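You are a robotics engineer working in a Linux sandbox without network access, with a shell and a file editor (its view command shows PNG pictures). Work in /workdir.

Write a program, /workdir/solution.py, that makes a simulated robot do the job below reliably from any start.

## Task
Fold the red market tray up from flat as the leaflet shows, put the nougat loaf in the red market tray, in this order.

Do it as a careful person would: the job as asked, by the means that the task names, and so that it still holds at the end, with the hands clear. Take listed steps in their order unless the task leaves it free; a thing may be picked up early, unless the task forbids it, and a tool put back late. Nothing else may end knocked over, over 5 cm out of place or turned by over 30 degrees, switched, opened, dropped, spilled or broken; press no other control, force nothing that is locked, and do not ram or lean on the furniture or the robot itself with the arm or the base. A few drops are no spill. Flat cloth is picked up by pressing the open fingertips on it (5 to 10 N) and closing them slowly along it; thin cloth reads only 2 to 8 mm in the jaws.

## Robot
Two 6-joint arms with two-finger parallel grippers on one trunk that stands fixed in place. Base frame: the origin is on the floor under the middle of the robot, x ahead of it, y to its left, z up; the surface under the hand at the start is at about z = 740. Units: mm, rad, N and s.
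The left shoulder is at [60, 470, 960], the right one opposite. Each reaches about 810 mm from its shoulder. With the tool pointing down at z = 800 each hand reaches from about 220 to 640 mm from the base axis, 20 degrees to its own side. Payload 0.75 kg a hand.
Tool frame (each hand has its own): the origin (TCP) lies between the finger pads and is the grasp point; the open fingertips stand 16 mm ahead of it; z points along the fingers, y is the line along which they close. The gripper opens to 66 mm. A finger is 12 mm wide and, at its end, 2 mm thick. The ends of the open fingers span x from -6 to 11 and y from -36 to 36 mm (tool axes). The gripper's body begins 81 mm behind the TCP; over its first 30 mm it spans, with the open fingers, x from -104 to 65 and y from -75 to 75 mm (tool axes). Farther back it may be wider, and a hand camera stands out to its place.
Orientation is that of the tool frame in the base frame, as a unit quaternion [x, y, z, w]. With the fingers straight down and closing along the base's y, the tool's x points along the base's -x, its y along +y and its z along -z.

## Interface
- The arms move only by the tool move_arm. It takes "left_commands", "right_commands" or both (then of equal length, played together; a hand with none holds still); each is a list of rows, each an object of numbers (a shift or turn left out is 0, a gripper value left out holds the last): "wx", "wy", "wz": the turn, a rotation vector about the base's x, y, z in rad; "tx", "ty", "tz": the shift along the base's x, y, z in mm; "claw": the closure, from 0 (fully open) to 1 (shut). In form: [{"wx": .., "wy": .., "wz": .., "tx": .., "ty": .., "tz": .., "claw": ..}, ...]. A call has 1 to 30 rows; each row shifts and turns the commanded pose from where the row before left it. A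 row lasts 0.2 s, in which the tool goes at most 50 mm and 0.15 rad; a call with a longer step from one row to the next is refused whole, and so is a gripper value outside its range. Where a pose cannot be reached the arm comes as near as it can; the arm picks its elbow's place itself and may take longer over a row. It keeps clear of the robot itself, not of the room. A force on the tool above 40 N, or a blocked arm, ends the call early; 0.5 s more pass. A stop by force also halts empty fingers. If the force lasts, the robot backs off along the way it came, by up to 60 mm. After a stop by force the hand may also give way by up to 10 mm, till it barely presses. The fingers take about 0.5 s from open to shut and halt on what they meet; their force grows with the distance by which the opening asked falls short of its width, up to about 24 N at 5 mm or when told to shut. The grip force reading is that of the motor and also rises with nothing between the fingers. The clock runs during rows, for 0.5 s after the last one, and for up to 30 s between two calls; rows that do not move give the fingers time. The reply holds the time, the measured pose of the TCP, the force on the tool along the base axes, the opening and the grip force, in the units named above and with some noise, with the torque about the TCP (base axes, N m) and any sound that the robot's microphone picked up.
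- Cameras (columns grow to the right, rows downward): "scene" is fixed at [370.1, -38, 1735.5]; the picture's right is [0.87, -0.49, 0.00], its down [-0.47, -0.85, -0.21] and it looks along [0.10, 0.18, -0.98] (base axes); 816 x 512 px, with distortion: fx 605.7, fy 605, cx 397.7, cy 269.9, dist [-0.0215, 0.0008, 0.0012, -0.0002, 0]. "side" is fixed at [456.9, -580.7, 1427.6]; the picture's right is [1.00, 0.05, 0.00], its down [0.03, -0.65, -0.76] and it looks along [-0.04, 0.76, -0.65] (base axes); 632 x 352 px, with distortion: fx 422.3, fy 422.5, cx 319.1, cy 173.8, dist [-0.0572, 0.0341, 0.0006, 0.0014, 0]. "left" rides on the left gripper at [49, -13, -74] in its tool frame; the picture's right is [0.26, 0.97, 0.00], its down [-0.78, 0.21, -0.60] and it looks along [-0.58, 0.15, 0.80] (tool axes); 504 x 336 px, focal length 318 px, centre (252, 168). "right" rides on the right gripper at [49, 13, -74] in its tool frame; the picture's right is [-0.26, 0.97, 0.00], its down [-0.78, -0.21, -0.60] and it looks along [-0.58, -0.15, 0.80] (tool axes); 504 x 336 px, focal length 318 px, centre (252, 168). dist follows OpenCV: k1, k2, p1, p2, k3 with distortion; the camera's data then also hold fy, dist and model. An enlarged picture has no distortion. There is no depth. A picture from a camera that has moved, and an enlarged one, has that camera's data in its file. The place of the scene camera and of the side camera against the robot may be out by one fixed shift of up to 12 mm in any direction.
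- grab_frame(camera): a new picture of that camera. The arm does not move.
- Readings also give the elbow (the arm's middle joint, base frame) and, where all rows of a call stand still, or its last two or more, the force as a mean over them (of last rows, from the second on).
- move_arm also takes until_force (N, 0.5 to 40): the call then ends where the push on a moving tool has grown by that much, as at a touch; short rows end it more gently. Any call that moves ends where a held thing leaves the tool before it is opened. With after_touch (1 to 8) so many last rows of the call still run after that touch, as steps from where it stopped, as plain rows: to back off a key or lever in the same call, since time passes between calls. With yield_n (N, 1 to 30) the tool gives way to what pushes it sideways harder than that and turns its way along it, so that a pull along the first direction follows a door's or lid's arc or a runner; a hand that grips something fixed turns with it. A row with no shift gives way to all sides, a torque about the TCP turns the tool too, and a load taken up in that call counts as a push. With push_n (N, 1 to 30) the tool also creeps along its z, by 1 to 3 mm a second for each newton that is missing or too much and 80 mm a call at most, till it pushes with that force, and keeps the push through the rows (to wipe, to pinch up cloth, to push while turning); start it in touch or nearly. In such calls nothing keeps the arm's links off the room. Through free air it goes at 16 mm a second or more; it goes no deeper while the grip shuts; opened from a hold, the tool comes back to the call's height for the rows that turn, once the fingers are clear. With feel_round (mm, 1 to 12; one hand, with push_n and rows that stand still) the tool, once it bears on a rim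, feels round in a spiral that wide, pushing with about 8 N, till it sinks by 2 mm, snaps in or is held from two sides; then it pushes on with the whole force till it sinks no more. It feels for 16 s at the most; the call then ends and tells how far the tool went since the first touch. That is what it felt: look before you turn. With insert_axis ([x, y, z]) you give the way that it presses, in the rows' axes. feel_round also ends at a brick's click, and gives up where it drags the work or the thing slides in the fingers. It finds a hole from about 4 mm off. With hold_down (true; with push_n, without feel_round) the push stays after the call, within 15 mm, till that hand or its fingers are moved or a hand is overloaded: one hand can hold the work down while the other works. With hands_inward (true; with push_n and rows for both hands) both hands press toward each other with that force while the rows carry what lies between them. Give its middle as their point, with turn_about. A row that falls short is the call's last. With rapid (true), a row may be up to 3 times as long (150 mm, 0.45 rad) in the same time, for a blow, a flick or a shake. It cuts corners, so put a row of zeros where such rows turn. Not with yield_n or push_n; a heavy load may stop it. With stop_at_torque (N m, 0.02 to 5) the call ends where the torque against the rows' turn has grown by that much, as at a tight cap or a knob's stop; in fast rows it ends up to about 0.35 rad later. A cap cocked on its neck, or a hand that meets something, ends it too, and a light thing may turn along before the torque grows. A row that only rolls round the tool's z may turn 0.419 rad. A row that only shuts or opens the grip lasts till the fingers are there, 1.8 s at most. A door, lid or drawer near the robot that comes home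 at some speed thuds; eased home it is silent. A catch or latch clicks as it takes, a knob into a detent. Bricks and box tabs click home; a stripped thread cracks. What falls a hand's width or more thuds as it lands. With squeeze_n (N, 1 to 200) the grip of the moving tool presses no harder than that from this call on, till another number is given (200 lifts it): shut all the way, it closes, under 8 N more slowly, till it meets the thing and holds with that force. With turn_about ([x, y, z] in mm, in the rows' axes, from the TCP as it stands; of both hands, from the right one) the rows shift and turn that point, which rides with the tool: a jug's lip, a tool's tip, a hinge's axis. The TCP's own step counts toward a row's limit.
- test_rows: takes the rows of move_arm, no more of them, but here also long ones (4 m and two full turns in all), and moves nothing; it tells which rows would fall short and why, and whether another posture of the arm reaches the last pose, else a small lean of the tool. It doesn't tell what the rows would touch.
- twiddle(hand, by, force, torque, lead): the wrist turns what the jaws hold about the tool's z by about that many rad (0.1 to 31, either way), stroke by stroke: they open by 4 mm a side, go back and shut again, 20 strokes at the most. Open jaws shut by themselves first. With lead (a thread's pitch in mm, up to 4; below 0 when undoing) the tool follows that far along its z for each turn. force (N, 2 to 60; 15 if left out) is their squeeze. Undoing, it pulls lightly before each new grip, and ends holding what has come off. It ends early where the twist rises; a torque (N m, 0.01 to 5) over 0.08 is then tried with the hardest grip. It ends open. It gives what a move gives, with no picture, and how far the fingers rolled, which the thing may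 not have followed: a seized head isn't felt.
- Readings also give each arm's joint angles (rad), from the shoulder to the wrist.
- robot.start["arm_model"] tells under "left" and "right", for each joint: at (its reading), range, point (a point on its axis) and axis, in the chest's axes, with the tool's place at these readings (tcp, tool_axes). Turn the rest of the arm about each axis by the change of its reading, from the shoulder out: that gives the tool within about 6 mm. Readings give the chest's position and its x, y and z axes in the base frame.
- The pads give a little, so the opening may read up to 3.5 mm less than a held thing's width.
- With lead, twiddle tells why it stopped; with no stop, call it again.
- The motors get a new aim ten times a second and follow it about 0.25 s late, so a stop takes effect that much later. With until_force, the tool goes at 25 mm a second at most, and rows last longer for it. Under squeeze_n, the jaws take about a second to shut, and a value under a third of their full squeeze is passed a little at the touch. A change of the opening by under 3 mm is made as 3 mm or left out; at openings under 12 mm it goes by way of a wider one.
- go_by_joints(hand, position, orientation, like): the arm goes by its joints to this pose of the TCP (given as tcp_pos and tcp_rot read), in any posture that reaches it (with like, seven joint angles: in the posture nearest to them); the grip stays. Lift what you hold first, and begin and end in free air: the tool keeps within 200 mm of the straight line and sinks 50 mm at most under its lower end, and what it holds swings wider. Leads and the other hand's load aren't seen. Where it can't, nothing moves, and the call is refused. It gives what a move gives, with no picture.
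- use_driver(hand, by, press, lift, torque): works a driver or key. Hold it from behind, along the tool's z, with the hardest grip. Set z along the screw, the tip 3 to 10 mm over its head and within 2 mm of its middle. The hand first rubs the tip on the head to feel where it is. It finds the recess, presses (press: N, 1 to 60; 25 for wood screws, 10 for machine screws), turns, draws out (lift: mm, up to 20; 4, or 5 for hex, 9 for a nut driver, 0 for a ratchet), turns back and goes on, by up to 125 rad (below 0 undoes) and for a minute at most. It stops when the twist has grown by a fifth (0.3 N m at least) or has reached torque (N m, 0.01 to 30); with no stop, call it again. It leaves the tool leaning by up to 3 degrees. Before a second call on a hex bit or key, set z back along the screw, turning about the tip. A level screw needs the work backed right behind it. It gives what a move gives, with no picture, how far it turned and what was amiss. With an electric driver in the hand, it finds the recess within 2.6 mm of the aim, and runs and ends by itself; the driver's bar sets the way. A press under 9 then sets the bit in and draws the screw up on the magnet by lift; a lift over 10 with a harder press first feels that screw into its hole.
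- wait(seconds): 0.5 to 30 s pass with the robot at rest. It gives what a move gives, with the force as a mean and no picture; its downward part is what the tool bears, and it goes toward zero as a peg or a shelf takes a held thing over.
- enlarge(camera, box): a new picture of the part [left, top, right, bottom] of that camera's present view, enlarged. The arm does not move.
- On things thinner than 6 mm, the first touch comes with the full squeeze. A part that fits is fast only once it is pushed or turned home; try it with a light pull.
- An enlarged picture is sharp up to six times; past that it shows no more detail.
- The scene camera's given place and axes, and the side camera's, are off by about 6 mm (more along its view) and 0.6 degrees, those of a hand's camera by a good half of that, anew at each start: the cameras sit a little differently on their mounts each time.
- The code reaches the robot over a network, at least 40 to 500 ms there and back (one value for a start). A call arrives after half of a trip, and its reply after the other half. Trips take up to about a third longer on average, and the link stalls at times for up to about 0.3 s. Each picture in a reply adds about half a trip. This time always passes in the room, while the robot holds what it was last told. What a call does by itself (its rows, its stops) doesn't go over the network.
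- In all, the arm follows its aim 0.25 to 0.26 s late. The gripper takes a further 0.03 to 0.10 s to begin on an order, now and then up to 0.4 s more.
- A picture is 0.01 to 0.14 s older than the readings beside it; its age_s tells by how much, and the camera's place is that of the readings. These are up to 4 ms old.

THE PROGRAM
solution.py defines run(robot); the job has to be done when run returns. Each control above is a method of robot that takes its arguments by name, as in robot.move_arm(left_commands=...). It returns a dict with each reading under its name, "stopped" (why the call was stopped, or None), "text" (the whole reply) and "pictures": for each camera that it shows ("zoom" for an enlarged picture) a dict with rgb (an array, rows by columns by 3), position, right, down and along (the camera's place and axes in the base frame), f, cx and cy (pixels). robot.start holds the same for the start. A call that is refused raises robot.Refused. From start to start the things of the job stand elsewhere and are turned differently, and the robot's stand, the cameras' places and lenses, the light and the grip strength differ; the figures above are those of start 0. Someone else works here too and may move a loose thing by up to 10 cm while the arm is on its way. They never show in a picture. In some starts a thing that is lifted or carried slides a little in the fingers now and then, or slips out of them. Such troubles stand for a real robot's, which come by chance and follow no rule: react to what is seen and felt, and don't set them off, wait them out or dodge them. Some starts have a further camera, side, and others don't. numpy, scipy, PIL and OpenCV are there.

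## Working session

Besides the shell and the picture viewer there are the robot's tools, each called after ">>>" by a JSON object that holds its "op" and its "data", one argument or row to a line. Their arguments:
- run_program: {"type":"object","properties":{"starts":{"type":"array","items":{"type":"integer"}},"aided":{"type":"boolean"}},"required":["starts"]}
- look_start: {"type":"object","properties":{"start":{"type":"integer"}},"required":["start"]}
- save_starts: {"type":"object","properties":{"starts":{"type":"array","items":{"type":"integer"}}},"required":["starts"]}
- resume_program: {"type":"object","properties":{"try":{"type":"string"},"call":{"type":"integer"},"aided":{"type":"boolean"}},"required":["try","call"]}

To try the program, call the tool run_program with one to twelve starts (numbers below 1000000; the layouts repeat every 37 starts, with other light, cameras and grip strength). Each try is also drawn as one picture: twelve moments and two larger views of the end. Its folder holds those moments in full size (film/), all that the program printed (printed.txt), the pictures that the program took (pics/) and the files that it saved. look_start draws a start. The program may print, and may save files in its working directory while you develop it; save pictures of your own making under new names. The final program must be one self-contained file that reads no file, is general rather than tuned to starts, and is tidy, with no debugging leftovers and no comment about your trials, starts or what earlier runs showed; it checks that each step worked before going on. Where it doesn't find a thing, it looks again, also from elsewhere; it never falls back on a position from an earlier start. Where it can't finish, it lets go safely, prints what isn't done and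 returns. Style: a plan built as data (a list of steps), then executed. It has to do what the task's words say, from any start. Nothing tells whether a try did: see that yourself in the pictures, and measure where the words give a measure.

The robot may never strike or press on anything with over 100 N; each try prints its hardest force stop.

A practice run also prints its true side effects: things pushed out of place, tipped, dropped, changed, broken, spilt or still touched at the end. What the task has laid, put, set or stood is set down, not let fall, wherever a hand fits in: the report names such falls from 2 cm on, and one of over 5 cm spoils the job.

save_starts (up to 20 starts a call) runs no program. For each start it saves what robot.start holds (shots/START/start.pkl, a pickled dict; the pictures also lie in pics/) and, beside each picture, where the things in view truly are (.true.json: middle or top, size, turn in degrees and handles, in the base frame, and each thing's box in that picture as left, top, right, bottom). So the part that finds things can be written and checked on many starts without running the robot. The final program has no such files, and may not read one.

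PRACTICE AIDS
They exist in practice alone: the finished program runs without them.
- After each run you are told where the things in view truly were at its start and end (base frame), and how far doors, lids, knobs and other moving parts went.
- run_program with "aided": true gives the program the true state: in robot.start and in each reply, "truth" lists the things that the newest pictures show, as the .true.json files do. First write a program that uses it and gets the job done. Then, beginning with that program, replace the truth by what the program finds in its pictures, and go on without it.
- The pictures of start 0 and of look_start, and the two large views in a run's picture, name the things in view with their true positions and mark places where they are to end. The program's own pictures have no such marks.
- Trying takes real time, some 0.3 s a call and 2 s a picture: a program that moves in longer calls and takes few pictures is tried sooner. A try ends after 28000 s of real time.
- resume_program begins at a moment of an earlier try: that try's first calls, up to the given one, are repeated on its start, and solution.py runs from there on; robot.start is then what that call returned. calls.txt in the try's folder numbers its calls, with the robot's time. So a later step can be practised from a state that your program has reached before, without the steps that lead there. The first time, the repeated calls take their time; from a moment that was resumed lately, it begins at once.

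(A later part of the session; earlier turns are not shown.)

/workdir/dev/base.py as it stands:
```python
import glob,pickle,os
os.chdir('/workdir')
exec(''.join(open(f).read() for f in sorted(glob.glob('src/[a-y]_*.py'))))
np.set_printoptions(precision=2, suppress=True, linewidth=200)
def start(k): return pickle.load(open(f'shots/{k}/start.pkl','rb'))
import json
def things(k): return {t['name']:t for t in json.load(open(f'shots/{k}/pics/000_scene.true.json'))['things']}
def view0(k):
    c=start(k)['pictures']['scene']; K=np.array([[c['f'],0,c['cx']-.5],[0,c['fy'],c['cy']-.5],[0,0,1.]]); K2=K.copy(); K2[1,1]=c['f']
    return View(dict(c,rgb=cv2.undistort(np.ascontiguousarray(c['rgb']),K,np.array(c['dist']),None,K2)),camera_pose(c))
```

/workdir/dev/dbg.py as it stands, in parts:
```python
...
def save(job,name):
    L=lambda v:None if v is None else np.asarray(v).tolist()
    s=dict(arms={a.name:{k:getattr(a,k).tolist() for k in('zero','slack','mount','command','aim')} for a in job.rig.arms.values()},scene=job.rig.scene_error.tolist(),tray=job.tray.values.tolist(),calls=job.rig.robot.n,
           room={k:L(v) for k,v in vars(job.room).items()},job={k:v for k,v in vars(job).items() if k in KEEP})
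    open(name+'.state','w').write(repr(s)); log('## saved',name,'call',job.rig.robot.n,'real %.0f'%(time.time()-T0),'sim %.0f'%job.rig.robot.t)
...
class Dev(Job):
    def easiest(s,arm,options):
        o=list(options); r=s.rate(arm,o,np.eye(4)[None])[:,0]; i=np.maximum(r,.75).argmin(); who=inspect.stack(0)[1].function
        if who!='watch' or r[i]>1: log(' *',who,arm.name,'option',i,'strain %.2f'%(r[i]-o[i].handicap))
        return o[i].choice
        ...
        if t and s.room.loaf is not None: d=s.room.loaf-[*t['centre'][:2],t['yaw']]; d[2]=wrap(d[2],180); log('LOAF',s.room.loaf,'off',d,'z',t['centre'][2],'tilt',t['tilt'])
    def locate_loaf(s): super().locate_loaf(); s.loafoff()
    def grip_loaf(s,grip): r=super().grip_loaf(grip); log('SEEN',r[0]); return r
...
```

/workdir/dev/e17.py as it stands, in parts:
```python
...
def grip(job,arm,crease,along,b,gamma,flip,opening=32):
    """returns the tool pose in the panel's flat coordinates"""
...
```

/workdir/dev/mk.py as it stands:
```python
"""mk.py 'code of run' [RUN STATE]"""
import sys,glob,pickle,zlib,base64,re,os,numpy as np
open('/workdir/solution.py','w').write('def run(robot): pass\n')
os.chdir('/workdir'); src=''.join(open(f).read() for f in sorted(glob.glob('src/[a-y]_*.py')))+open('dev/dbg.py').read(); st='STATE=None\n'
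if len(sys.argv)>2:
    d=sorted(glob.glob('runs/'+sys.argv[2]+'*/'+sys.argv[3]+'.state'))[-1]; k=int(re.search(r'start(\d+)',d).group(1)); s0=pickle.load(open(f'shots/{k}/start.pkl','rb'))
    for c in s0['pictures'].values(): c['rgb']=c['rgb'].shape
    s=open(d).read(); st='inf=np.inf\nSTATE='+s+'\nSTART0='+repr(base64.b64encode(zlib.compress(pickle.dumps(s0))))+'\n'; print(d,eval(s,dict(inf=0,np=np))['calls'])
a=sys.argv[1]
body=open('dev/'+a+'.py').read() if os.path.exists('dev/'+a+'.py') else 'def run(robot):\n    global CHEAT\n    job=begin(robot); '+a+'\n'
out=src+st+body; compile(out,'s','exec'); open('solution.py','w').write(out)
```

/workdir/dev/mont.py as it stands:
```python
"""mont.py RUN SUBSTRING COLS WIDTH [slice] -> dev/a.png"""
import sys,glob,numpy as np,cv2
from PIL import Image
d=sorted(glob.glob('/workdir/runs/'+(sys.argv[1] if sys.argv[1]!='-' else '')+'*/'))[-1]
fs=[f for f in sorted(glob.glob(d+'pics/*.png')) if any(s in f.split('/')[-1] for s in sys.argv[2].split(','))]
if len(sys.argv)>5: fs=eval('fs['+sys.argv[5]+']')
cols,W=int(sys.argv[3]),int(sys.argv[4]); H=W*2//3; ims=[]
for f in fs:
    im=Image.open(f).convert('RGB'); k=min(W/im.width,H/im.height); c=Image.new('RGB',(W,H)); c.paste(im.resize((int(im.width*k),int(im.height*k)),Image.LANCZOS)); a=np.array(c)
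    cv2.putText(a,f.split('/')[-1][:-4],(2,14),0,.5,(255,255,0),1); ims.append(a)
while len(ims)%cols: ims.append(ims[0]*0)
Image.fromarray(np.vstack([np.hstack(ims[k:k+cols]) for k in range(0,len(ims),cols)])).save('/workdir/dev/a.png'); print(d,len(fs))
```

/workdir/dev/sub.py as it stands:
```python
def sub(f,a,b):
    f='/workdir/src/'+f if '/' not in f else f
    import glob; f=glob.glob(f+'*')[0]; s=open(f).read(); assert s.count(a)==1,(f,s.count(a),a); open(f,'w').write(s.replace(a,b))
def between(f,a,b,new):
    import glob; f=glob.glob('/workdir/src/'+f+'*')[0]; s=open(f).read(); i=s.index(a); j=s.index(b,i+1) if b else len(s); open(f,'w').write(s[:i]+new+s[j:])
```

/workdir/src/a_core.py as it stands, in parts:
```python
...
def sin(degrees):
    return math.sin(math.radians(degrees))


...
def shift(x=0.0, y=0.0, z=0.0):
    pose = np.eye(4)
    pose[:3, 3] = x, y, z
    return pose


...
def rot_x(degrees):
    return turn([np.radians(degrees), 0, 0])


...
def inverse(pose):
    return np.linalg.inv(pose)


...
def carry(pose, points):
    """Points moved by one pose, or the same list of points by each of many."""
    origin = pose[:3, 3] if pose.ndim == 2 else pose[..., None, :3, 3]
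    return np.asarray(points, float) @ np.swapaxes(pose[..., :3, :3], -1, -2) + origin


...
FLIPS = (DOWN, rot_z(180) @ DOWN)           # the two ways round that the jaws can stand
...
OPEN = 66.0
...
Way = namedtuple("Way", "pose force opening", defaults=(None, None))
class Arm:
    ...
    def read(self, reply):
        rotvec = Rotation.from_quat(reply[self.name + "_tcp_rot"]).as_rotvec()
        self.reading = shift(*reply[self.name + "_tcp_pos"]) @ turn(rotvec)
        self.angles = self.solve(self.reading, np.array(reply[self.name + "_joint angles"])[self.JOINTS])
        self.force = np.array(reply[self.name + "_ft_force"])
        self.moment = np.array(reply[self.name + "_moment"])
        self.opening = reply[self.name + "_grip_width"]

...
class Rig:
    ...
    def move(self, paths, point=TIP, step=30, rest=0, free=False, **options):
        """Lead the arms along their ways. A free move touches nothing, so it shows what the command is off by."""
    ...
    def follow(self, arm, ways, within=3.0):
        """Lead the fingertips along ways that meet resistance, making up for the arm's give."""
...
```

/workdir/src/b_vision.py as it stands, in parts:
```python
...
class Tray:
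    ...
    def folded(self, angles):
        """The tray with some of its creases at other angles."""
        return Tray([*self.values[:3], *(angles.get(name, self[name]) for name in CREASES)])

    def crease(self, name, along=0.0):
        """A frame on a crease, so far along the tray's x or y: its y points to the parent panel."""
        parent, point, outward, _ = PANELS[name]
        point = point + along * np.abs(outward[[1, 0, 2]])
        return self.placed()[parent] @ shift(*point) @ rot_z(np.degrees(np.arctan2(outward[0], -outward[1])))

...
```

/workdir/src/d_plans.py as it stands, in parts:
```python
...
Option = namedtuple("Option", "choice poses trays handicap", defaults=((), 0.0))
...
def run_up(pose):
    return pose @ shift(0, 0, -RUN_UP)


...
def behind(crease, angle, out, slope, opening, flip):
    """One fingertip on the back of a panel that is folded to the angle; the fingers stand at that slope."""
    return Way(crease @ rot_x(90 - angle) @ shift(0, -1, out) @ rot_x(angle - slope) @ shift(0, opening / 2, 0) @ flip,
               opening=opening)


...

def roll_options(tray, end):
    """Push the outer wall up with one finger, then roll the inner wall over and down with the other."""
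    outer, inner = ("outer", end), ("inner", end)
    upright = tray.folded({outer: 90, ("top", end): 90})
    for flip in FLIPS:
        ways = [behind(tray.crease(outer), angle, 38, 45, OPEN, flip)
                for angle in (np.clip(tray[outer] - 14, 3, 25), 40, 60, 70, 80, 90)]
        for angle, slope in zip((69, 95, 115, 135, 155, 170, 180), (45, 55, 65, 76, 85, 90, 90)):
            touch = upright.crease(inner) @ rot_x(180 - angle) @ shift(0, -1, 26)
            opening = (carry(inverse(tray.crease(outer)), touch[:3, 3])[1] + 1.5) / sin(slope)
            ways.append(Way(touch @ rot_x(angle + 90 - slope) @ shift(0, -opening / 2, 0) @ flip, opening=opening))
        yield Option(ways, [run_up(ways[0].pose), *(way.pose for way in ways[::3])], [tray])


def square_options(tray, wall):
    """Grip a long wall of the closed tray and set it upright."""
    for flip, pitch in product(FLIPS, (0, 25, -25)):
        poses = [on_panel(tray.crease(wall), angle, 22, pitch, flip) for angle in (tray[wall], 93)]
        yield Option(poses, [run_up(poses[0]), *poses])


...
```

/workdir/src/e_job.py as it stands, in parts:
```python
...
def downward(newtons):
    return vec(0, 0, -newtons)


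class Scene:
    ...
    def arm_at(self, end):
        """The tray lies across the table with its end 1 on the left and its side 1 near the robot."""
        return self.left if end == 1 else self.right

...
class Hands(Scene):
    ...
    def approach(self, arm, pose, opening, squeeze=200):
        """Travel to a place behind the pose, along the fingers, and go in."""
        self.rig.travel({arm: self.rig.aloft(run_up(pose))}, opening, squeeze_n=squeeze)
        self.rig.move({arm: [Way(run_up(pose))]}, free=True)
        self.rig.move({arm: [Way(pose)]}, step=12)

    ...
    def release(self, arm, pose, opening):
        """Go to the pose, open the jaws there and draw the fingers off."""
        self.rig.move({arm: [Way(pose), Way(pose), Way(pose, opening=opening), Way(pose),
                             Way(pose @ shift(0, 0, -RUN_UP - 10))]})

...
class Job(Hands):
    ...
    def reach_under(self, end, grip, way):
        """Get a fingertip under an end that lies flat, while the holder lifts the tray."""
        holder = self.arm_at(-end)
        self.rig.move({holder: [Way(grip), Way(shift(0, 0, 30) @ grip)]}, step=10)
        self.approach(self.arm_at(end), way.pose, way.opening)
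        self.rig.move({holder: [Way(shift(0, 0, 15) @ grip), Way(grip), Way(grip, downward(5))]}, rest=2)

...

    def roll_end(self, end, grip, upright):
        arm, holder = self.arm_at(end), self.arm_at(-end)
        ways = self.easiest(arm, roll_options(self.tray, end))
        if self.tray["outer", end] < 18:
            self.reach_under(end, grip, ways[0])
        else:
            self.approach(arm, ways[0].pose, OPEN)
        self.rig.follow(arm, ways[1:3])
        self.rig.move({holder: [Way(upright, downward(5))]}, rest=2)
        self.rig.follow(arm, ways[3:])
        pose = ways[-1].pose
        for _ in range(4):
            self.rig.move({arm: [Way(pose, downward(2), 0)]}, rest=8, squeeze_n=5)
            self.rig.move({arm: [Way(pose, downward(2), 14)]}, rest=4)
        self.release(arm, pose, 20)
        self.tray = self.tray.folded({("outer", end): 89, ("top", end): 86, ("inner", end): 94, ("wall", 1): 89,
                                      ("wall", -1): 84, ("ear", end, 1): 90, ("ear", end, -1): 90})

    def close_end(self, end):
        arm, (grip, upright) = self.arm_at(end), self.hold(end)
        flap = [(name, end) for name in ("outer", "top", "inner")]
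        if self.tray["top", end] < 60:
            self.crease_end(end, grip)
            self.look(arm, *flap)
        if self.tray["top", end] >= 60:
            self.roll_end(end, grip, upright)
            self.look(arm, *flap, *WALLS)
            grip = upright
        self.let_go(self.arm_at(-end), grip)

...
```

```bash
cd /workdir && dev/C 059
```

```text
runs/059_start0/
   313 release<let_go  r e[3,-8,12] r[0,-1,-1] F[6,-5,-2] w25.9 | @414,90/89 w+=90 e++=89 e-+=84 w-=83 e+-=90 e--=85 o+=89 t+=84 i+=95 loaf510,-241,757/-90
LOOK 317 @413,90/89 w+=93 e++=89 e-+=84 w-=84 e+-=90 e--=85 o+=90 t+=83 i+=95 o-=2
   off [-1.4 -0.9  0.1] 
## saved s6 call 317 real 137 sim 926
#### STEP 7 close the right end
 * to [388. -50.  90.]
 * move_tray left option 4 strain 0.64
   321 shut<slide  l e[0,0,0] r[0,0,0] F[3,3,2] w1.0 | @416,90/89
   322 slide<move_tray  l e[1,-1,0] r[0,0,0] F[7,4,2] w1.0 | @391,-50/90 tilt1
   323 release<slide  l e[0,-1,-4] r[0,0,0] F[-6,-4,-3] w30.0 | @392,-52/90 w+=89
LOOK 326 @392,-53/89 w+=90 e++=89 e-+=84 w-=86 e+-=89 e--=85 o+=90 t+=84 i+=95
   off [-0.9 -0.1 -0.4] 
 * hold left option 0 strain 0.67
   331 shut<hold  l e[0,0,0] r[0,0,0] F[3,1,2] w1.0 | @394,-54/90
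   332 hold<close_end  l e[0,0,0] r[-1,0,0] F[1,1,6] w1.0 | 
LOOK 335 @395,-52/90 w+=89 e++=89 e-+=84 w-=84 e+-=90 e--=85 o+=88 t+=83 i+=94
   off [ 0.3  0.6 -0. ] 
 * crease_end right option 0 strain 0.61
   336 reach_under<crease_end  l e[1,1,-3] r[0,0,0] F[-1,-1,-4] w1.0 | @394,-52/90 w+=83 tilt5
   337 travel<approach  r e[-1,1,-2] r[0,0,0] F[-1,-1,3] w31.9 |  tilt5
   338 approach<reach_under  r e[0,-1,0] r[0,0,0] F[0,-1,2] w31.9 | @394,-54/90 tilt5
   339 approach<reach_under  r e[-1,1,-1] r[0,0,0] F[-1,3,4] w31.9 | o-=-6 tilt5
   340 reach_under<crease_end  l e[2,2,0] r[0,0,0] F[0,0,10] w1.0 | @392,-50/90 w+=88 o-=4 t-=2 i-=2
   341 follow<crease_end  r e[-2,1,-2] r[0,0,0] F[-1,0,-4] w32.2 | o-=38 t-=8 i-=7
   342 follow<crease_end  r e[-1,-2,0] r[0,0,0] F[-1,1,2] w16.3 | o-=42 t-=6
   343 follow<crease_end  r e[-4,1,-1] r[0,0,0] F[-3,4,2] w16.3 | t-=3 i-=2
   344 shut<crease_end  r e[-1,1,-1] r[0,0,0] F[1,-2,1] w1.2 | 
   345 crease_end<close_end  r e[1,1,0] r[0,0,0] F[4,-5,-1] w1.2 | o-=6 t-=64
   346 crease_end<close_end  r e[0,1,-1] r[0,0,0] F[3,-5,-3] w22.3 | o-=15 t-=37
   347 crease_end<close_end  r e[0,1,0] r[0,0,0] F[1,-4,-3] w22.3 | 
   348 crease_end<close_end  r e[-1,1,-1] r[0,0,0] F[-4,5,1] w22.3 | o-=23 t-=44
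   349 crease_end<close_end  r e[-4,-1,-1] r[0,0,0] F[-5,4,1] w22.6 | o-=27 t-=63 i-=5
   350 crease_end<close_end  r e[-10,-4,0] r[0,1,-1] F[-10,6,4] w23.3 | o-=20 t-=83
   351 crease_end<close_end  r e[-10,-5,2] r[0,0,0] F[-10,6,6] w21.4 | @394,-50/91 e-+=95 e--=105 o-=14 t-=123
   352 crease_end<close_end  r e[-11,-6,1] r[0,1,0] F[-10,5,5] w21.4 | e-+=102 e--=116 t+=86 i+=93 o-=7 t-=132
   354 crease_end<close_end  r e[-2,1,-2] r[0,0,0] F[-1,0,-4] w20.4 | e-+=85 e--=85 o-=13 t-=77 i-=2
LOOK 357 @394,-50/90 w+=89 e++=89 e-+=84 w-=84 e+-=90 e--=85 o+=87 t+=83 i+=94 o-=11 t-=81
   off [-0.1  0.5  0.5] t+-3 t-+4
 * roll_end right option 0 strain 0.50
   358 reach_under<roll_end  l e[1,2,-4] r[0,0,0] F[-1,-1,-5] w1.0 | @392,-52/90 w+=83 tilt6
   359 travel<approach  r e[-1,1,-2] r[1,0,0] F[0,-1,2] w66.0 | @394,-52/90 tilt5
   360 approach<reach_under  r e[0,2,0] r[0,0,0] F[-1,0,1] w66.0 |  tilt5
   361 approach<reach_under  r e[0,-1,0] r[0,0,0] F[-2,3,3] w66.0 | e-+=104 tilt5
   362 reach_under<roll_end  l e[1,1,-1] r[0,0,-1] F[3,1,12] w1.0 | @392,-52/89 w+=89 e-+=85
   363 follow<roll_end  r e[-1,0,-1] r[0,0,0] F[0,1,-4] w66.0 | o-=40 tilt1
   364 follow<roll_end  r e[-2,0,-2] r[0,0,0] F[-1,1,-5] w66.0 | e-+=87 o-=58 tilt1
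   365 roll_end<close_end  l e[1,1,0] r[-1,0,-1] F[7,4,9] w1.0 | w+=91 tilt1
   366 follow<roll_end  r e[-2,-1,-1] r[0,0,0] F[-1,0,-4] w66.0 | o-=66 tilt1
   367 follow<roll_end  r e[-3,-2,0] r[0,0,0] F[-4,3,0] w66.0 | e-+=89 e--=88 o-=79 tilt1
   368 follow<roll_end  r e[-3,-3,0] r[-1,0,0] F[-4,4,2] w66.0 | e--=89 o-=90 tilt1
   369 follow<roll_end  r e[-2,-3,0] r[-1,0,0] F[-1,-2,3] w42.0 | @396,-50/91 o-=87
   370 follow<roll_end  r e[-1,-2,1] r[0,0,0] F[-1,1,-2] w39.1 | e--=93 t-=90 i-=5
   371 follow<roll_end  r e[0,-2,3] r[0,-1,0] F[-3,3,3] w33.4 | e--=95 o-=90 t-=94 i-=14
   372 follow<roll_end  r e[1,-3,3] r[0,-1,0] F[-3,3,4] w24.7 | w-=86 t-=102 i-=29
   373 follow<roll_end  r e[2,-2,3] r[-1,-1,0] F[-2,2,3] w18.0 | e--=92 t-=104 i-=47
   374 follow<roll_end  r e[5,-2,5] r[-1,-1,1] F[-3,3,5] w13.7 | i-=55
   375 follow<roll_end  r e[7,-2,6] r[-1,-1,1] F[0,3,6] w13.7 | e--=90
   376 follow<roll_end  r e[8,-1,7] r[-1,-1,1] F[4,-1,10] w13.7 | 
   377 follow<roll_end  r e[11,-1,10] r[-1,-2,1] F[8,-5,5] w12.7 | t-=102 i-=60
   378 follow<roll_end  r e[14,-1,11] r[-1,-2,1] F[7,-3,12] w12.5 | 
   379 follow<roll_end  r e[15,1,11] r[-1,-2,1] F[11,-5,8] w12.5 | @396,-52/91
   380 roll_end<close_end  r e[3,2,3] r[0,0,1] F[-6,8,9] w13.2 | 
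   381 roll_end<close_end  r e[4,1,-1] r[0,0,1] F[-3,4,1] w15.1 | 
   382 roll_end<close_end  r e[4,1,-1] r[0,0,1] F[-3,3,4] w14.4 | i-=62
   383 roll_end<close_end  r e[3,1,-1] r[0,0,1] F[-4,3,6] w13.2 | t-=96 i-=68
   384 roll_end<close_end  r e[3,1,-1] r[0,0,1] F[-2,2,5] w13.7 | 
   385 roll_end<close_end  r e[3,0,-1] r[0,0,1] F[-3,4,1] w12.7 | w-=85 t-=93 i-=72
   386 roll_end<close_end  r e[3,0,-1] r[0,0,1] F[-2,1,5] w13.2 | 
   387 roll_end<close_end  r e[3,1,-1] r[0,0,1] F[0,-1,1] w14.4 | i-=70
   388 release<roll_end  r e[2,1,-1] r[0,0,1] F[0,2,-3] w20.4 | e--=85 o-=52 t-=72 i-=38
LOOK 391 @396,-53/90 w+=89 e++=89 e-+=90 w-=86 e+-=89 e--=90 o+=88 t+=86 i+=92 o-=52 t-=83 i-=94
   off [ 1.1 -0.9  0.1] e--+5 t-+11 i-+56
   392 release<let_go  l e[1,1,-3] r[0,0,0] F[-5,-4,-4] w25.9 | @396,-54/90
LOOK 396 @395,-53/90 w+=91 e++=89 e-+=88 w-=86 e+-=89 e--=85 o+=88 t+=87 i+=92 o-=52 t-=73 i-=38
   off [-1.4  0.6  0.2] 
 * hold left option 0 strain 0.60
   401 shut<hold  l e[-1,-1,1] r[0,0,0] F[2,2,1] w1.0 | @399,-54/90 e-+=87
   402 hold<close_end  l e[-1,-1,0] r[0,0,0] F[3,1,6] w1.0 | 
LOOK 405 @400,-53/90 w+=90 e++=89 e-+=88 w-=85 e+-=89 e--=85 o+=89 t+=86 i+=92 o-=50 t-=72 i-=37
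   off [ 0.5  0.9 -0.1] 
 * roll_end right option 0 strain 0.50
   409 follow<roll_end  r e[0,1,0] r[0,0,0] F[-1,0,-4] w66.0 | 
   410 follow<roll_end  r e[-1,1,-1] r[0,0,0] F[-1,1,-5] w66.0 | o-=58
   411 roll_end<close_end  l e[0,0,0] r[-1,0,-1] F[1,1,7] w1.0 | 
   412 follow<roll_end  r e[-1,0,0] r[0,0,0] F[1,-1,-4] w66.0 | o-=66
   413 follow<roll_end  r e[-1,0,0] r[0,0,0] F[-3,4,1] w66.0 | e--=87 o-=78
   414 follow<roll_end  r e[-2,-1,-1] r[0,0,0] F[-3,4,1] w66.0 | e-+=89 o-=87
   415 follow<roll_end  r e[0,-1,0] r[0,0,0] F[0,-2,3] w42.0 | @401,-50/91 o-=85
   416 follow<roll_end  r e[-2,1,0] r[0,0,0] F[-2,1,-3] w39.1 | o-=79
   417 follow<roll_end  r e[0,0,0] r[0,0,0] F[-2,4,2] w33.4 | o-=84 t-=76 i-=43
   418 follow<roll_end  r e[1,1,1] r[0,0,0] F[-3,4,1] w23.5 | e--=89 o-=88 t-=88 i-=50
   419 follow<roll_end  r e[2,1,2] r[0,0,1] F[-3,4,2] w15.8 | t-=94 i-=64
   420 follow<roll_end  r e[5,1,4] r[0,-1,1] F[-1,3,3] w13.0 | t-=97 i-=66
   421 follow<roll_end  r e[7,1,5] r[-1,-1,1] F[4,-1,7] w12.7 | 
   422 follow<roll_end  r e[9,1,7] r[-1,-1,1] F[4,-3,9] w12.7 | 
   423 follow<roll_end  r e[13,1,9] r[-1,-1,1] F[10,-4,6] w12.0 | t-=95 i-=69
   424 follow<roll_end  r e[17,2,10] r[-1,-2,1] F[10,-5,10] w11.8 | 
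   425 follow<roll_end  r e[19,2,11] r[-2,-2,1] F[8,-2,11] w11.8 | 
   426 roll_end<close_end  r e[5,1,3] r[0,-1,0] F[-2,3,5] w12.2 | 
   427 roll_end<close_end  r e[5,2,1] r[0,0,1] F[0,1,2] w15.8 | 
   428 roll_end<close_end  r e[5,2,1] r[0,0,1] F[-1,3,5] w13.2 | @400,-52/90
   429 roll_end<close_end  r e[5,2,0] r[0,0,1] F[0,2,3] w13.9 | 
   430 roll_end<close_end  r e[5,2,0] r[0,0,1] F[0,2,4] w13.2 | 
   431 roll_end<close_end  r e[5,2,0] r[0,0,1] F[0,1,2] w14.2 | 
   432 roll_end<close_end  r e[5,2,0] r[0,0,1] F[-1,2,2] w13.4 | 
   433 roll_end<close_end  r e[5,2,0] r[0,0,1] F[0,2,2] w13.4 | 
   434 release<roll_end  r e[2,3,-1] r[0,0,1] F[-1,1,-4] w20.4 | e-+=88 e--=85 o-=52 t-=72 i-=38
LOOK 437 @398,-54/90 w+=89 e++=89 e-+=90 w-=82 e+-=89 e--=90 o+=87 t+=86 i+=92 o-=53 t-=83 i-=94
   off [-2.1 -1.9 -0.1] e--+5 t-+11 i-+56
   438 release<let_go  l e[1,0,-2] r[0,0,0] F[-5,-5,-2] w25.9 | 
LOOK 442 @399,-53/90 w+=91 e++=90 e-+=87 w-=86 e+-=89 e--=85 o+=88 t+=87 i+=92 o-=52 t-=74 i-=38
   off [-1.7  0.3 -0.2] 
 * hold left option 0 strain 0.59
   447 shut<hold  l e[0,-2,1] r[0,0,0] F[4,4,1] w1.0 | @404,-54/90
   448 hold<close_end  l e[0,-2,1] r[0,0,0] F[5,4,7] w1.0 | 
LOOK 451 @404,-53/90 w+=91 e++=89 e-+=88 w-=85 e+-=89 e--=85 o+=89 t+=86 i+=92 o-=51 t-=72 i-=37
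   off [ 0.   0.6 -0. ] 
 * roll_end right option 0 strain 0.63
   455 follow<roll_end  r e[0,1,0] r[0,0,0] F[0,1,-4] w66.0 | 
   456 follow<roll_end  r e[-1,1,-1] r[0,0,0] F[-1,0,-4] w66.0 | o-=58
   457 roll_end<close_end  l e[0,-1,1] r[-1,0,-1] F[3,3,7] w1.0 | 
   458 follow<roll_end  r e[-2,0,0] r[0,0,0] F[0,0,-4] w66.0 | o-=67
   459 follow<roll_end  r e[-1,-1,-1] r[0,0,0] F[-4,4,3] w66.0 | e--=88 o-=79
   460 follow<roll_end  r e[-2,-1,-1] r[0,0,0] F[-3,5,3] w66.0 | e-+=89 e--=89 o-=88
   461 follow<roll_end  r e[-1,-2,1] r[0,0,0] F[0,-1,2] w42.0 | 
   462 follow<roll_end  r e[-2,-1,-1] r[0,0,0] F[-2,0,-3] w39.1 | o-=83
   463 follow<roll_end  r e[-2,1,-1] r[0,0,0] F[-3,3,1] w33.1 | o-=86 t-=79 i-=41
   464 follow<roll_end  r e[-1,0,0] r[0,0,0] F[-4,4,2] w26.4 | o-=90 t-=88 i-=46
   465 follow<roll_end  r e[0,0,1] r[0,0,0] F[-4,5,2] w17.8 | t-=95 i-=59
   466 follow<roll_end  r e[3,-1,3] r[-1,0,0] F[-2,4,4] w13.0 | t-=99 i-=62
   467 follow<roll_end  r e[4,-1,5] r[-1,-1,0] F[0,2,6] w13.0 | 
   468 follow<roll_end  r e[5,-1,7] r[-1,-1,0] F[2,0,8] w13.0 | 
   469 follow<roll_end  r e[9,-2,9] r[-1,-1,1] F[7,-5,9] w12.2 | i-=64
   470 follow<roll_end  r e[12,-2,11] r[-1,-1,1] F[6,-3,13] w12.2 | 
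   471 follow<roll_end  r e[14,-2,11] r[-1,-1,1] F[10,-7,6] w12.2 | 
   472 roll_end<close_end  r e[4,0,3] r[0,0,0] F[-3,3,7] w12.7 | 
   473 roll_end<close_end  r e[4,2,0] r[0,0,1] F[-2,3,2] w14.4 | 
   474 roll_end<close_end  r e[4,2,0] r[0,0,1] F[-1,3,4] w13.9 | 
   475 roll_end<close_end  r e[4,1,-1] r[0,0,1] F[-1,3,2] w14.6 | 
   476 roll_end<close_end  r e[4,1,-1] r[0,0,1] F[-1,2,3] w14.4 | 
   477 roll_end<close_end  r e[4,2,-1] r[0,0,1] F[0,1,1] w15.6 | t-=98
   478 roll_end<close_end  r e[4,2,-1] r[0,0,0] F[0,1,2] w14.2 | i-=67
   479 roll_end<close_end  r e[3,2,-1] r[0,0,0] F[-3,4,1] w12.2 | t-=90 i-=77
   480 release<roll_end  r e[1,2,-2] r[0,0,1] F[0,0,-3] w20.2 | e--=85 o-=52 t-=71 i-=39
LOOK 483 @403,-55/89 w+=94 e++=89 e-+=90 w-=84 e+-=89 e--=90 o+=88 t+=86 i+=92 o-=52 t-=82 i-=94
   off [-0.3 -0.6 -0.5] w++3 e--+5 t-+11 i-+55
   484 release<let_go  l e[0,-1,-2] r[0,0,0] F[-6,-4,-3] w25.9 | 
LOOK 488 @404,-55/90 w+=91 e++=89 e-+=88 w-=86 e+-=89 e--=85 o+=88 t+=87 i+=91 o-=52 t-=72 i-=39
   off [-0.8 -0.1 -0. ] 
 * hold left option 0 strain 0.63
   493 shut<hold  l e[0,-1,-1] r[0,0,0] F[1,1,1] w1.0 | @407,-56/90 e-+=88
   494 hold<close_end  l e[0,-1,-1] r[0,0,0] F[1,1,6] w1.0 | 
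LOOK 497 @408,-54/90 w+=91 e++=89 e-+=88 w-=85 e+-=89 e--=85 o+=88 t+=87 i+=91 o-=51 t-=71 i-=39
   off [ 0.4  0.1 -0.1] 
 * roll_end right option 0 strain 0.70
   501 follow<roll_end  r e[0,2,0] r[0,0,0] F[0,1,-3] w65.8 | 
   502 follow<roll_end  r e[-1,0,-1] r[0,0,0] F[0,0,-4] w65.8 | o-=58
   503 roll_end<close_end  l e[0,-1,-1] r[-1,0,-1] F[-1,-1,7] w1.0 | 
   504 follow<roll_end  r e[-2,0,-1] r[0,0,0] F[-1,1,-3] w65.8 | o-=66
   505 follow<roll_end  r e[-2,0,0] r[0,0,0] F[-3,3,2] w65.8 | e--=88 o-=79
   506 follow<roll_end  r e[-3,0,0] r[0,0,0] F[-2,5,2] w65.8 | e-+=89 o-=87
   507 follow<roll_end  r e[-1,-2,1] r[0,0,0] F[1,-1,2] w42.0 | @410,-52/91 o-=85
   508 follow<roll_end  r e[-1,0,1] r[0,0,0] F[-2,0,-3] w38.9 | o-=84
   509 follow<roll_end  r e[0,0,1] r[0,0,0] F[-3,4,2] w33.1 | t-=77 i-=42
   510 follow<roll_end  r e[1,1,1] r[0,0,0] F[-4,4,2] w26.2 | o-=87 t-=83 i-=53
   511 follow<roll_end  r e[1,1,2] r[0,0,0] F[-3,5,2] w18.5 | e--=89 o-=90 t-=93 i-=64
   512 follow<roll_end  r e[4,1,3] r[0,0,1] F[-3,4,2] w12.5 | t-=95 i-=69
   513 follow<roll_end  r e[5,1,4] r[0,0,1] F[4,-2,6] w12.5 | 
   514 follow<roll_end  r e[7,1,5] r[0,-1,1] F[4,-2,9] w12.5 | 
   515 follow<roll_end  r e[11,2,7] r[-1,-1,1] F[9,-5,1] w12.5 | 
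   516 follow<roll_end  r e[14,3,8] r[-1,-1,1] F[7,-1,8] w12.5 | 
   517 follow<roll_end  r e[16,4,10] r[-1,-2,2] F[4,1,8] w12.5 | 
   518 roll_end<close_end  r e[5,1,2] r[0,-1,1] F[-2,4,6] w12.5 | 
   519 roll_end<close_end  r e[5,1,2] r[0,-1,1] F[-3,4,5] w12.5 | 
   520 roll_end<close_end  r e[5,1,2] r[0,-1,1] F[-3,5,6] w12.5 | 
   521 roll_end<close_end  r e[5,1,2] r[0,-1,1] F[-3,4,7] w12.5 | 
   522 roll_end<close_end  r e[5,1,2] r[0,-1,1] F[-3,3,6] w12.5 | 
   523 roll_end<close_end  r e[5,1,2] r[0,-1,1] F[-2,4,7] w12.5 | 
   524 roll_end<close_end  r e[5,1,2] r[0,-1,1] F[-2,3,6] w12.5 | 
   525 roll_end<close_end  r e[5,1,2] r[0,-1,1] F[-2,4,7] w12.5 | 
   526 release<roll_end  r e[3,2,0] r[0,0,1] F[-1,1,-3] w19.7 | e-+=87 e--=85 o-=52 t-=71 i-=39
LOOK 529 @408,-55/90 w+=93 e++=89 e-+=90 w-=84 e+-=89 e--=90 o+=88 t+=87 i+=91 o-=52 t-=82 i-=94
   off [-1.1 -1.  -0.2] w++3 e--+5 t-+11 i-+55
   530 release<let_go  l e[0,0,-3] r[0,0,0] F[-6,-4,-3] w25.9 | @407,-54/90
LOOK 534 @406,-55/89 w+=91 e++=89 e-+=87 w-=86 e+-=89 e--=85 o+=88 t+=88 i+=91 o-=52 t-=72 i-=39
   off [-1.7 -0.2 -0.5] 
Traceback (most recent call last):
  File "solution.py", line 1561, in play
    try: carry_out(job,step)
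         ~~~~~~~~~^^^^^^^^^^
  File "solution.py", line 1456, in carry_out
    raise Failed("it did not work")
<run_path>.Failed: it did not work
## saved fail call 534 real 578 sim 1405
```

```bash
cd /workdir
grep -ihE "sound|thud|click|hear" runs/*/log.txt | sort | uniq -c | head; python3 - <<'E'
exec(open('dev/sub.py').read())
between('d_','def roll_options','def square_options','''def roll_options(tray, end):
    """Push the outer wall up with one finger, then roll the inner wall over and down with the other."""
    outer, inner = ("outer", end), ("inner", end)
    upright = tray.folded({outer: 90, ("top", end): 90})
    for flip in FLIPS:
        ways = [behind(tray.crease(outer), angle, 38, 45, OPEN, flip)
                for angle in (np.clip(tray[outer] - 14, 3, 25), 40, 60, 70, 80, 90)]
        for angle, out, slope in ((69, 26, 45), (95, 26, 55), (115, 28, 68), (135, 33, 82), (148, 40, 90), (155, 47, 90)):
            touch = upright.crease(inner) @ rot_x(180 - angle) @ shift(0, -1, out)
            opening = (carry(inverse(tray.crease(outer)), touch[:3, 3])[1] + 1.5) / sin(slope)
            ways.append(Way(touch @ rot_x(angle + 90 - slope) @ shift(0, -opening / 2, 0) @ flip, opening=opening))
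        shut = tray.crease(outer) @ shift(0, 2, 4) @ flip
        yield Option((ways, shut), [run_up(ways[0].pose), *(way.pose for way in ways[::3]), shut], [tray])


''')
between('e_','    def roll_end','    def close_end','''    def roll_end(self, end, grip, upright):
        arm, holder = self.arm_at(end), self.arm_at(-end)
        ways, shut = self.easiest(arm, roll_options(self.tray, end))
        if self.tray["outer", end] < 18:
            self.reach_under(end, grip, ways[0])
        else:
            self.approach(arm, ways[0].pose, OPEN)
        self.rig.follow(arm, ways[1:3])
        self.rig.move({holder: [Way(upright, downward(5))]}, rest=2)
        self.rig.follow(arm, ways[3:])
        for squeeze in (200, 200, 5, 5, 5, 5):
            self.rig.move({arm: [Way(shut, opening=0)]}, step=4, rest=8, squeeze_n=squeeze)
            self.rig.move({arm: [Way(shut, opening=14)]}, rest=4)
        self.release(arm, shut, 20)
        self.tray = self.tray.folded({("outer", end): 89, ("top", end): 86, ("inner", end): 94, ("wall", 1): 89,
                                      ("wall", -1): 84, ("ear", end, 1): 90, ("ear", end, -1): 90})

''')
sub('dev/dbg.py','    def locate_loaf(s):','''    def roll_end(s,end,grip,upright): s.extra=[grip.tolist(),upright.tolist()]; save(s,'roll%d'%s.rig.robot.n); super().roll_end(end,grip,upright)
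    def locate_loaf(s):''')
E
python3 dev/mk.py 'CHEAT=True; play(job,7)' 059 s6
```

```text
runs/059_start0/s6.state 317
```

>>> {"op": "resume_program", "data": {
  "try": "059_start0",
  "call": 317,
  "aided": true
}}

```text
start 0: the program ran to its end; ended at 1293 s after 134 calls; force stops 0; side effects: nougat loaf was let fall 4 cm into its place; picture: runs/060_start0/film.png
truly, at the start (base frame, mm): red market tray middle [428.0, 219.0, 741.0], turned 83.0 degrees; nougat loaf middle [447.0, -132.0, 757.0], turned -13.0 degrees; red market tray inside top [424.0, 219.0, 742.0], turned 83.0 degrees; red market tray left inner wall middle [408.0, 54.0, 741.0], turned to -0.0 degrees (shut 90.0, open 0.0); red market tray left wall top middle [411.0, 80.0, 741.0], turned to -0.0 degrees (shut 90.0, open 0.0); red market tray right back ear middle [368.0, 338.0, 741.0], turned to 0.0 degrees (shut 90.0, open 0.0); red market tray back wall middle [353.0, 228.0, 741.0], turned to -0.0 degrees (shut 90.0, open 0.0); red market tray left outer wall middle [414.0, 105.0, 741.0], turned to 0.0 degrees (shut 90.0, open 0.0); red market tray left back ear middle [341.0, 118.0, 741.0], turned to 0.0 degrees (shut 90.0, open 0.0); red market tray right outer wall middle [442.0, 332.0, 741.0], turned to 0.0 degrees (shut 90.0, open 0.0); red market tray right wall top middle [445.0, 358.0, 741.0], turned to -0.0 degrees (shut 90.0, open 0.0); red market tray right inner wall middle [448.0, 383.0, 741.0], turned to -0.0 degrees (shut 90.0, open 0.0); red market tray left front ear middle [488.0, 100.0, 741.0], turned to -0.0 degrees (shut 90.0, open 0.0); red market tray right front ear middle [515.0, 320.0, 741.0], turned to 0.0 degrees (shut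 90.0, open 0.0); red market tray front wall middle [503.0, 210.0, 741.0], turned to -0.0 degrees (shut 90.0, open 0.0)
truly, at the end (base frame, mm): red market tray middle [391.0, -50.0, 741.0], turned 90.0 degrees; nougat loaf middle [429.0, -274.0, 757.0], turned -93.0 degrees; red market tray inside top [387.0, -50.0, 742.0], turned 90.0 degrees; red market tray left wall top middle [392.0, -139.0, 788.0], turned to 90.4 degrees (shut 90.0, open 0.0); red market tray left outer wall middle [392.0, -141.0, 765.0], turned to 89.4 degrees (shut 90.0, open 0.0); red market tray left front ear middle [423.0, -139.0, 764.0], turned to 89.4 degrees (shut 90.0, open 0.0); red market tray left inner wall middle [392.0, -137.0, 765.0], turned to 90.0 degrees (shut 90.0, open 0.0); red market tray left back ear middle [362.0, -139.0, 763.0], turned to 89.4 degrees (shut 90.0, open 0.0); red market tray front wall middle [445.0, -50.0, 765.0], turned to 86.7 degrees (shut 90.0, open 0.0); red market tray right wall top middle [390.0, 39.0, 788.0], turned to 87.7 degrees (shut 90.0, open 0.0); red market tray back wall middle [339.0, -51.0, 765.0], turned to 89.9 degrees (shut 90.0, open 0.0); red market tray right back ear middle [361.0, 38.0, 763.0], turned to 89.4 degrees (shut 90.0, open 0.0); red market tray right outer wall middle [390.0, 41.0, 765.0], turned to 89.4 degrees (shut 90.0, open 0.0); red market tray right inner wall middle [390.0, 36.0, 765.0], turned to 91.4 degrees (shut 90.0, open 0.0)
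truly, parts that move: red market tray left inner wall turns from 90 (shut) to 0 (open) degrees: -0 at the start, -0 to 107.4 on the way, 90 at the end; red market tray left wall top turns from 90 (shut) to 0 (open) degrees: -0 at the start, -0.4 to 129.9 on the way, 90.4 at the end; red market tray right back ear turns from 90 (shut) to 0 (open) degrees: 0 at the start, 0 to 89.4 on the way, 89.4 at the end; red market tray back wall turns from 90 (shut) to 0 (open) degrees: -0 at the start, -0 to 91.6 on the way, 89.9 at the end; red market tray left outer wall turns from 90 (shut) to 0 (open) degrees: 0 at the start, -5.5 to 90.5 on the way, 89.4 at the end; red market tray left back ear turns from 90 (shut) to 0 (open) degrees: 0 at the start, 0 to 103.6 on the way, 89.4 at the end; red market tray right outer wall turns from 90 (shut) to 0 (open) degrees: 0 at the start, 0 to 89.4 on the way, 89.4 at the end; red market tray right wall top turns from 90 (shut) to 0 (open) degrees: -0 at the start, -0 to 87.7 on the way, 87.7 at the end
put the loaf in the tray: missed the loaf
FAILED put the loaf in the tray
```

```bash
cd /workdir && dev/C 060 | tail -n +28 | head -120
```

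```text
   347 crease_end<close_end  r e[0,-1,1] r[0,0,0] F[2,-4,-4] w22.3 | 
   348 crease_end<close_end  r e[0,0,-1] r[0,0,0] F[-3,4,1] w22.3 | o-=22 t-=46
   349 crease_end<close_end  r e[-4,-2,0] r[0,0,0] F[-5,5,2] w22.8 | t-=70 i-=5
   350 crease_end<close_end  r e[-6,-4,1] r[0,1,0] F[-7,5,3] w22.1 | e--=92 o-=17 t-=109
   351 crease_end<close_end  r e[-4,-8,7] r[-1,0,0] F[-7,4,10] w21.6 | w+=90 e-+=90 e--=104 t+=86 i+=93 t-=121
   352 crease_end<close_end  r e[-2,-9,10] r[-1,0,0] F[-8,5,15] w21.8 | w+=92 e-+=93 e--=112 o-=14 t-=128
   354 crease_end<close_end  r e[-1,-1,-1] r[0,0,0] F[1,0,-3] w21.8 | w+=89 e-+=85 e--=85 t-=76 i-=2
LOOK 357 @394,-49/90 w+=88 e++=89 e-+=84 w-=84 e+-=90 e--=85 o+=88 t+=84 i+=94 o-=10 t-=81
   off [0.3 0.3 0.1] t+-3 o--3 t-+5
## saved roll357 call 357 real 102 sim 1022
 * roll_end right option 0 strain 0.50
   358 reach_under<roll_end  l e[2,1,-3] r[0,0,0] F[0,0,-3] w1.0 | w+=83 tilt5
   359 travel<approach  r e[-1,0,-2] r[0,0,0] F[0,-2,2] w66.0 | @394,-52/90 tilt5
   360 approach<reach_under  r e[0,0,1] r[0,0,0] F[-2,3,2] w66.0 |  tilt5
   361 approach<reach_under  r e[-1,0,0] r[0,0,0] F[-3,3,3] w66.0 | e-+=104 tilt5
   362 reach_under<roll_end  l e[1,2,0] r[0,0,-1] F[0,0,11] w1.0 | @391,-52/89 w+=88 e-+=85
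   363 follow<roll_end  r e[-1,0,-2] r[0,0,0] F[0,0,-4] w66.0 | o-=39 tilt1
   364 follow<roll_end  r e[-2,0,-3] r[0,0,0] F[0,0,-5] w66.0 | e-+=87 o-=58 tilt1
   365 roll_end<roll_end  l e[1,2,0] r[0,0,-1] F[4,3,9] w1.0 | w+=91 tilt1
   366 follow<roll_end  r e[-2,-2,-2] r[0,0,0] F[-1,2,-3] w66.0 | e-+=89 o-=66 tilt1
   367 follow<roll_end  r e[-3,-2,-2] r[0,0,0] F[1,-4,-5] w66.0 | o-=68 tilt1
   368 follow<roll_end  r e[-4,-2,-2] r[0,0,0] F[-1,0,-4] w66.0 | e--=88 o-=79 tilt1
   369 follow<roll_end  r e[-4,-3,-1] r[0,0,0] F[-4,4,4] w66.0 | e--=90 o-=90
   370 follow<roll_end  r e[-3,-4,0] r[0,0,0] F[0,-1,2] w42.0 | @396,-48/91 o-=88
   371 follow<roll_end  r e[-1,-2,1] r[0,0,0] F[-1,-1,-3] w39.1 | o-=90 t-=89
   372 follow<roll_end  r e[0,-2,1] r[0,0,0] F[-3,5,4] w34.3 | t-=97 i-=14
   373 follow<roll_end  r e[0,0,1] r[0,0,0] F[-3,3,2] w30.0 | w-=86 t-=103 i-=29
   374 follow<roll_end  r e[1,-1,2] r[0,0,0] F[-4,4,3] w27.4 | i-=42
   375 follow<roll_end  r e[1,-2,2] r[0,0,1] F[2,-2,3] w26.4 | i-=50
   376 roll_end<roll_end  r e[2,-2,3] r[0,0,0] F[5,-5,0] w5.3 | w-=84 t-=73 i-=107
   377 roll_end<roll_end  r e[0,0,1] r[0,0,1] F[3,-4,-2] w14.4 | i-=105
   378 roll_end<roll_end  r e[0,1,2] r[0,0,1] F[3,-1,0] w5.3 | t-=75
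   TEXT 379 heard: click, click
   379 roll_end<roll_end  r e[0,1,2] r[0,0,0] F[1,-1,-1] w14.4 | w-=86 t-=89 i-=90
   380 roll_end<roll_end  r e[0,1,2] r[0,0,0] F[1,-1,1] w6.0 | 
   381 roll_end<roll_end  r e[0,1,2] r[0,0,0] F[2,-2,-2] w13.9 | @397,-50/90
   382 roll_end<roll_end  r e[0,1,2] r[0,0,0] F[1,-1,0] w6.0 | 
   383 roll_end<roll_end  r e[0,1,3] r[0,0,0] F[-1,1,-2] w13.9 | 
   384 roll_end<roll_end  r e[0,1,3] r[0,0,0] F[1,0,0] w6.0 | 
   385 roll_end<roll_end  r e[0,0,3] r[0,0,0] F[-1,1,-1] w14.2 | 
   386 roll_end<roll_end  r e[0,0,3] r[0,0,0] F[0,1,0] w6.0 | t-=90
   387 roll_end<roll_end  r e[0,0,3] r[0,0,0] F[0,1,-1] w13.9 | 
   388 release<roll_end  r e[0,0,-2] r[0,0,1] F[0,0,-3] w19.9 | 
LOOK 391 @397,-51/90 w+=89 e++=89 e-+=90 w-=88 e+-=89 e--=90 o+=87 t+=86 i+=92 o-=90 t-=85 i-=94
   off [-0.2 -0.3  0. ] t--5 i-+4
   392 release<let_go  l e[0,0,-2] r[0,0,0] F[-5,-4,-3] w25.9 | 
LOOK 396 @396,-52/90 w+=91 e++=90 e-+=89 w-=89 e+-=89 e--=89 o+=89 t+=87 i+=92 o-=88 t-=89 i-=90
   off [-0.3 -0.4 -0.2] 
## saved s7 call 396 real 193 sim 1111
#### STEP 8 set the long walls upright
## saved s8 call 396 real 193 sim 1111
#### STEP 9 put the loaf in the tray
LOAF [ 508.  -244.5   89.5] off [-2.  -3.5 -0.5] z 757.0 tilt 0
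 * grip_loaf right option 0 strain 0.67
   400 grip_loaf<grip_loaf  r e[0,1,-3] r[0,0,0] F[4,-6,-3] w65.8 | 
   402 grip_loaf<grip_loaf  r e[1,0,2] r[0,0,0] F[1,-1,3] w65.8 | 
   403 grip_loaf<grip_loaf  r e[0,1,-1] r[0,0,0] F[1,1,1] w46.8 | loaf508,-242,757/-90
SEEN [ 509.  -245.5   90. ]
   TEXT 404 stopped in row 5 (right hand): the held thing left the tool; the commanded pose is now the measured one
   404 put_loaf<play  r e[0,0,0] r[0,0,0] F[-2,3,0] w30.2 | loaf505,-244,757/-91
   405 put_loaf<play  r e[4,-5,13] r[-1,-1,0] F[-7,6,0] w0.0 | 
   406 put_loaf<play  r e[0,1,-1] r[0,0,0] F[1,-1,2] w0.0 | 
   407 put_loaf<play  r e[-3,2,-5] r[0,0,0] F[0,0,2] w0.0 | 
   408 put_loaf<play  r e[-3,1,-5] r[0,1,0] F[0,1,-4] w61.9 | @393,-52/90
LOAF [ 502.5 -247.    89. ] off [-2.5 -3.   0. ] z 757.0 tilt 0
LOAF [ 502.5 -247.    89. ] off [-2.5 -3.   0. ] z 757.0 tilt 0
 * grip_loaf right option 0 strain 0.67
   414 grip_loaf<grip_loaf  r e[0,1,-3] r[0,0,0] F[3,-8,-2] w66.0 | 
   416 grip_loaf<grip_loaf  r e[1,1,1] r[0,0,0] F[1,-2,1] w66.0 | 
   417 grip_loaf<grip_loaf  r e[0,1,-1] r[0,0,0] F[-1,3,1] w46.8 | loaf503,-244,757/-92
SEEN [ 504.5 -247.    88. ]
   TEXT 418 stopped in row 5 (right hand): the held thing left the tool; the commanded pose is now the measured one
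   418 put_loaf<play  r e[0,0,0] r[0,0,0] F[-1,1,-1] w27.6 | loaf496,-245,757/-93
   419 put_loaf<play  r e[4,-4,14] r[-1,-1,0] F[-7,6,0] w0.0 | 
   420 put_loaf<play  r e[0,0,0] r[0,0,0] F[0,0,1] w0.0 | 
   421 put_loaf<play  r e[-3,2,-7] r[1,1,0] F[1,-1,2] w0.0 | 
   422 put_loaf<play  r e[-2,2,-7] r[1,0,0] F[1,-1,-3] w62.2 | 
LOAF [ 494.  -249.    86.5] off [-2.  -4.  -0.5] z 757.0 tilt 0
LOAF [ 494.  -249.    86.5] off [-2.  -4.  -0.5] z 757.0 tilt 0
 * grip_loaf right option 0 strain 0.67
   427 travel<grip_loaf  r e[0,0,-2] r[0,0,0] F[1,-1,2] w66.0 | loaf437,-267,757/-93
   428 grip_loaf<grip_loaf  r e[0,1,-3] r[0,0,0] F[4,-8,-2] w66.0 | 
LOAF [ 437.  -270.5   86.5] off [ 0.  -3.5 -0.5] z 757.0 tilt 0
LOAF [ 437.  -270.    86.5] off [ 0.  -3.  -0.5] z 757.0 tilt 0
 * grip_loaf right option 0 strain 0.67
   439 grip_loaf<grip_loaf  r e[0,0,-1] r[0,0,0] F[-3,5,1] w66.0 | 
   441 grip_loaf<grip_loaf  r e[0,0,1] r[0,0,0] F[1,-1,3] w66.0 | 
   442 grip_loaf<grip_loaf  r e[-2,2,-1] r[0,0,0] F[0,-1,3] w46.1 | loaf433,-267,757/-93
SEEN [ 436.  -271.5   86.5]
   443 put_loaf<play  r e[-2,0,-2] r[0,0,0] F[0,0,-8] w46.3 | loaf435,-268,799/-93
   TEXT 444 stopped in row 1 (right hand): the held thing left the tool; the commanded pose is now the measured one
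   444 put_loaf<play  r e[0,0,0] r[0,0,0] F[0,-1,-2] w35.5 | loaf429,-274,757/-93
   445 put_loaf<play  r e[4,-6,11] r[-2,-1,0] F[-6,5,1] w0.0 | 
   446 put_loaf<play  r e[-3,2,-7] r[0,1,0] F[1,0,1] w0.0 | 
   447 put_loaf<play  r e[-3,2,-7] r[1,1,0] F[0,0,-5] w62.2 | @391,-52/90
LOAF [ 428.5 -278.    87. ] off [-0.5 -4.   0. ] z 757.0 tilt 0
Traceback (most recent call last):
  File "solution.py", line 1562, in play
    try: carry_out(job,step)
         ~~~~~~~~~^^^^^^^^^^
  File "solution.py", line 1456, in carry_out
    raise Failed("it did not work")
<run_path>.Failed: it did not work
## saved fail call 451 real 326 sim 1293
```

```bash
cd /workdir
tail -3 runs/060_start0/calls.txt; grep -n -i "click" runs/0*/calls.txt | head; python3 - <<'E'
exec(open('dev/base.py').read())
T=things(0); print(T['nougat loaf']); print(T['red market tray']); print(start(0).keys())
E
python3 dev/mont.py 060 'right' 3 500 '-6:'
```

```text
449 1284.6 s enlarge
450 1292.8 s move_arm
451 1293.1 s grab_frame
{'name': 'nougat loaf', 'centre': [447.0, -132.0, 757.0], 'size': [144.0, 54.0, 34.0], 'yaw': -13.0, 'tilt': 0, 'foot_top_z': [740.0, 774.0], 'box': [431, 394, 526, 452]}
{'name': 'red market tray', 'centre': [428.0, 219.0, 741.0], 'size': [181.0, 104.0, 2.0], 'yaw': 83.0, 'tilt': 0, 'foot_top_z': [740.0, 742.0], 'box': [312, 184, 408, 303]}
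dict_keys(['stopped', 'text', 'time', 'left_tcp_pos', 'left_tcp_rot', 'left_ft_force', 'left_moment', 'left_grip_width', 'left_gripper_force', 'left_joint angles', 'left_elbow', 'right_tcp_pos', 'right_tcp_rot', 'right_ft_force', 'right_moment', 'right_grip_width', 'right_gripper_force', 'right_joint angles', 'right_elbow', 'chest position', 'chest axes', 'pictures', 'arm_model'])
/workdir/runs/060_start0/ 6
```

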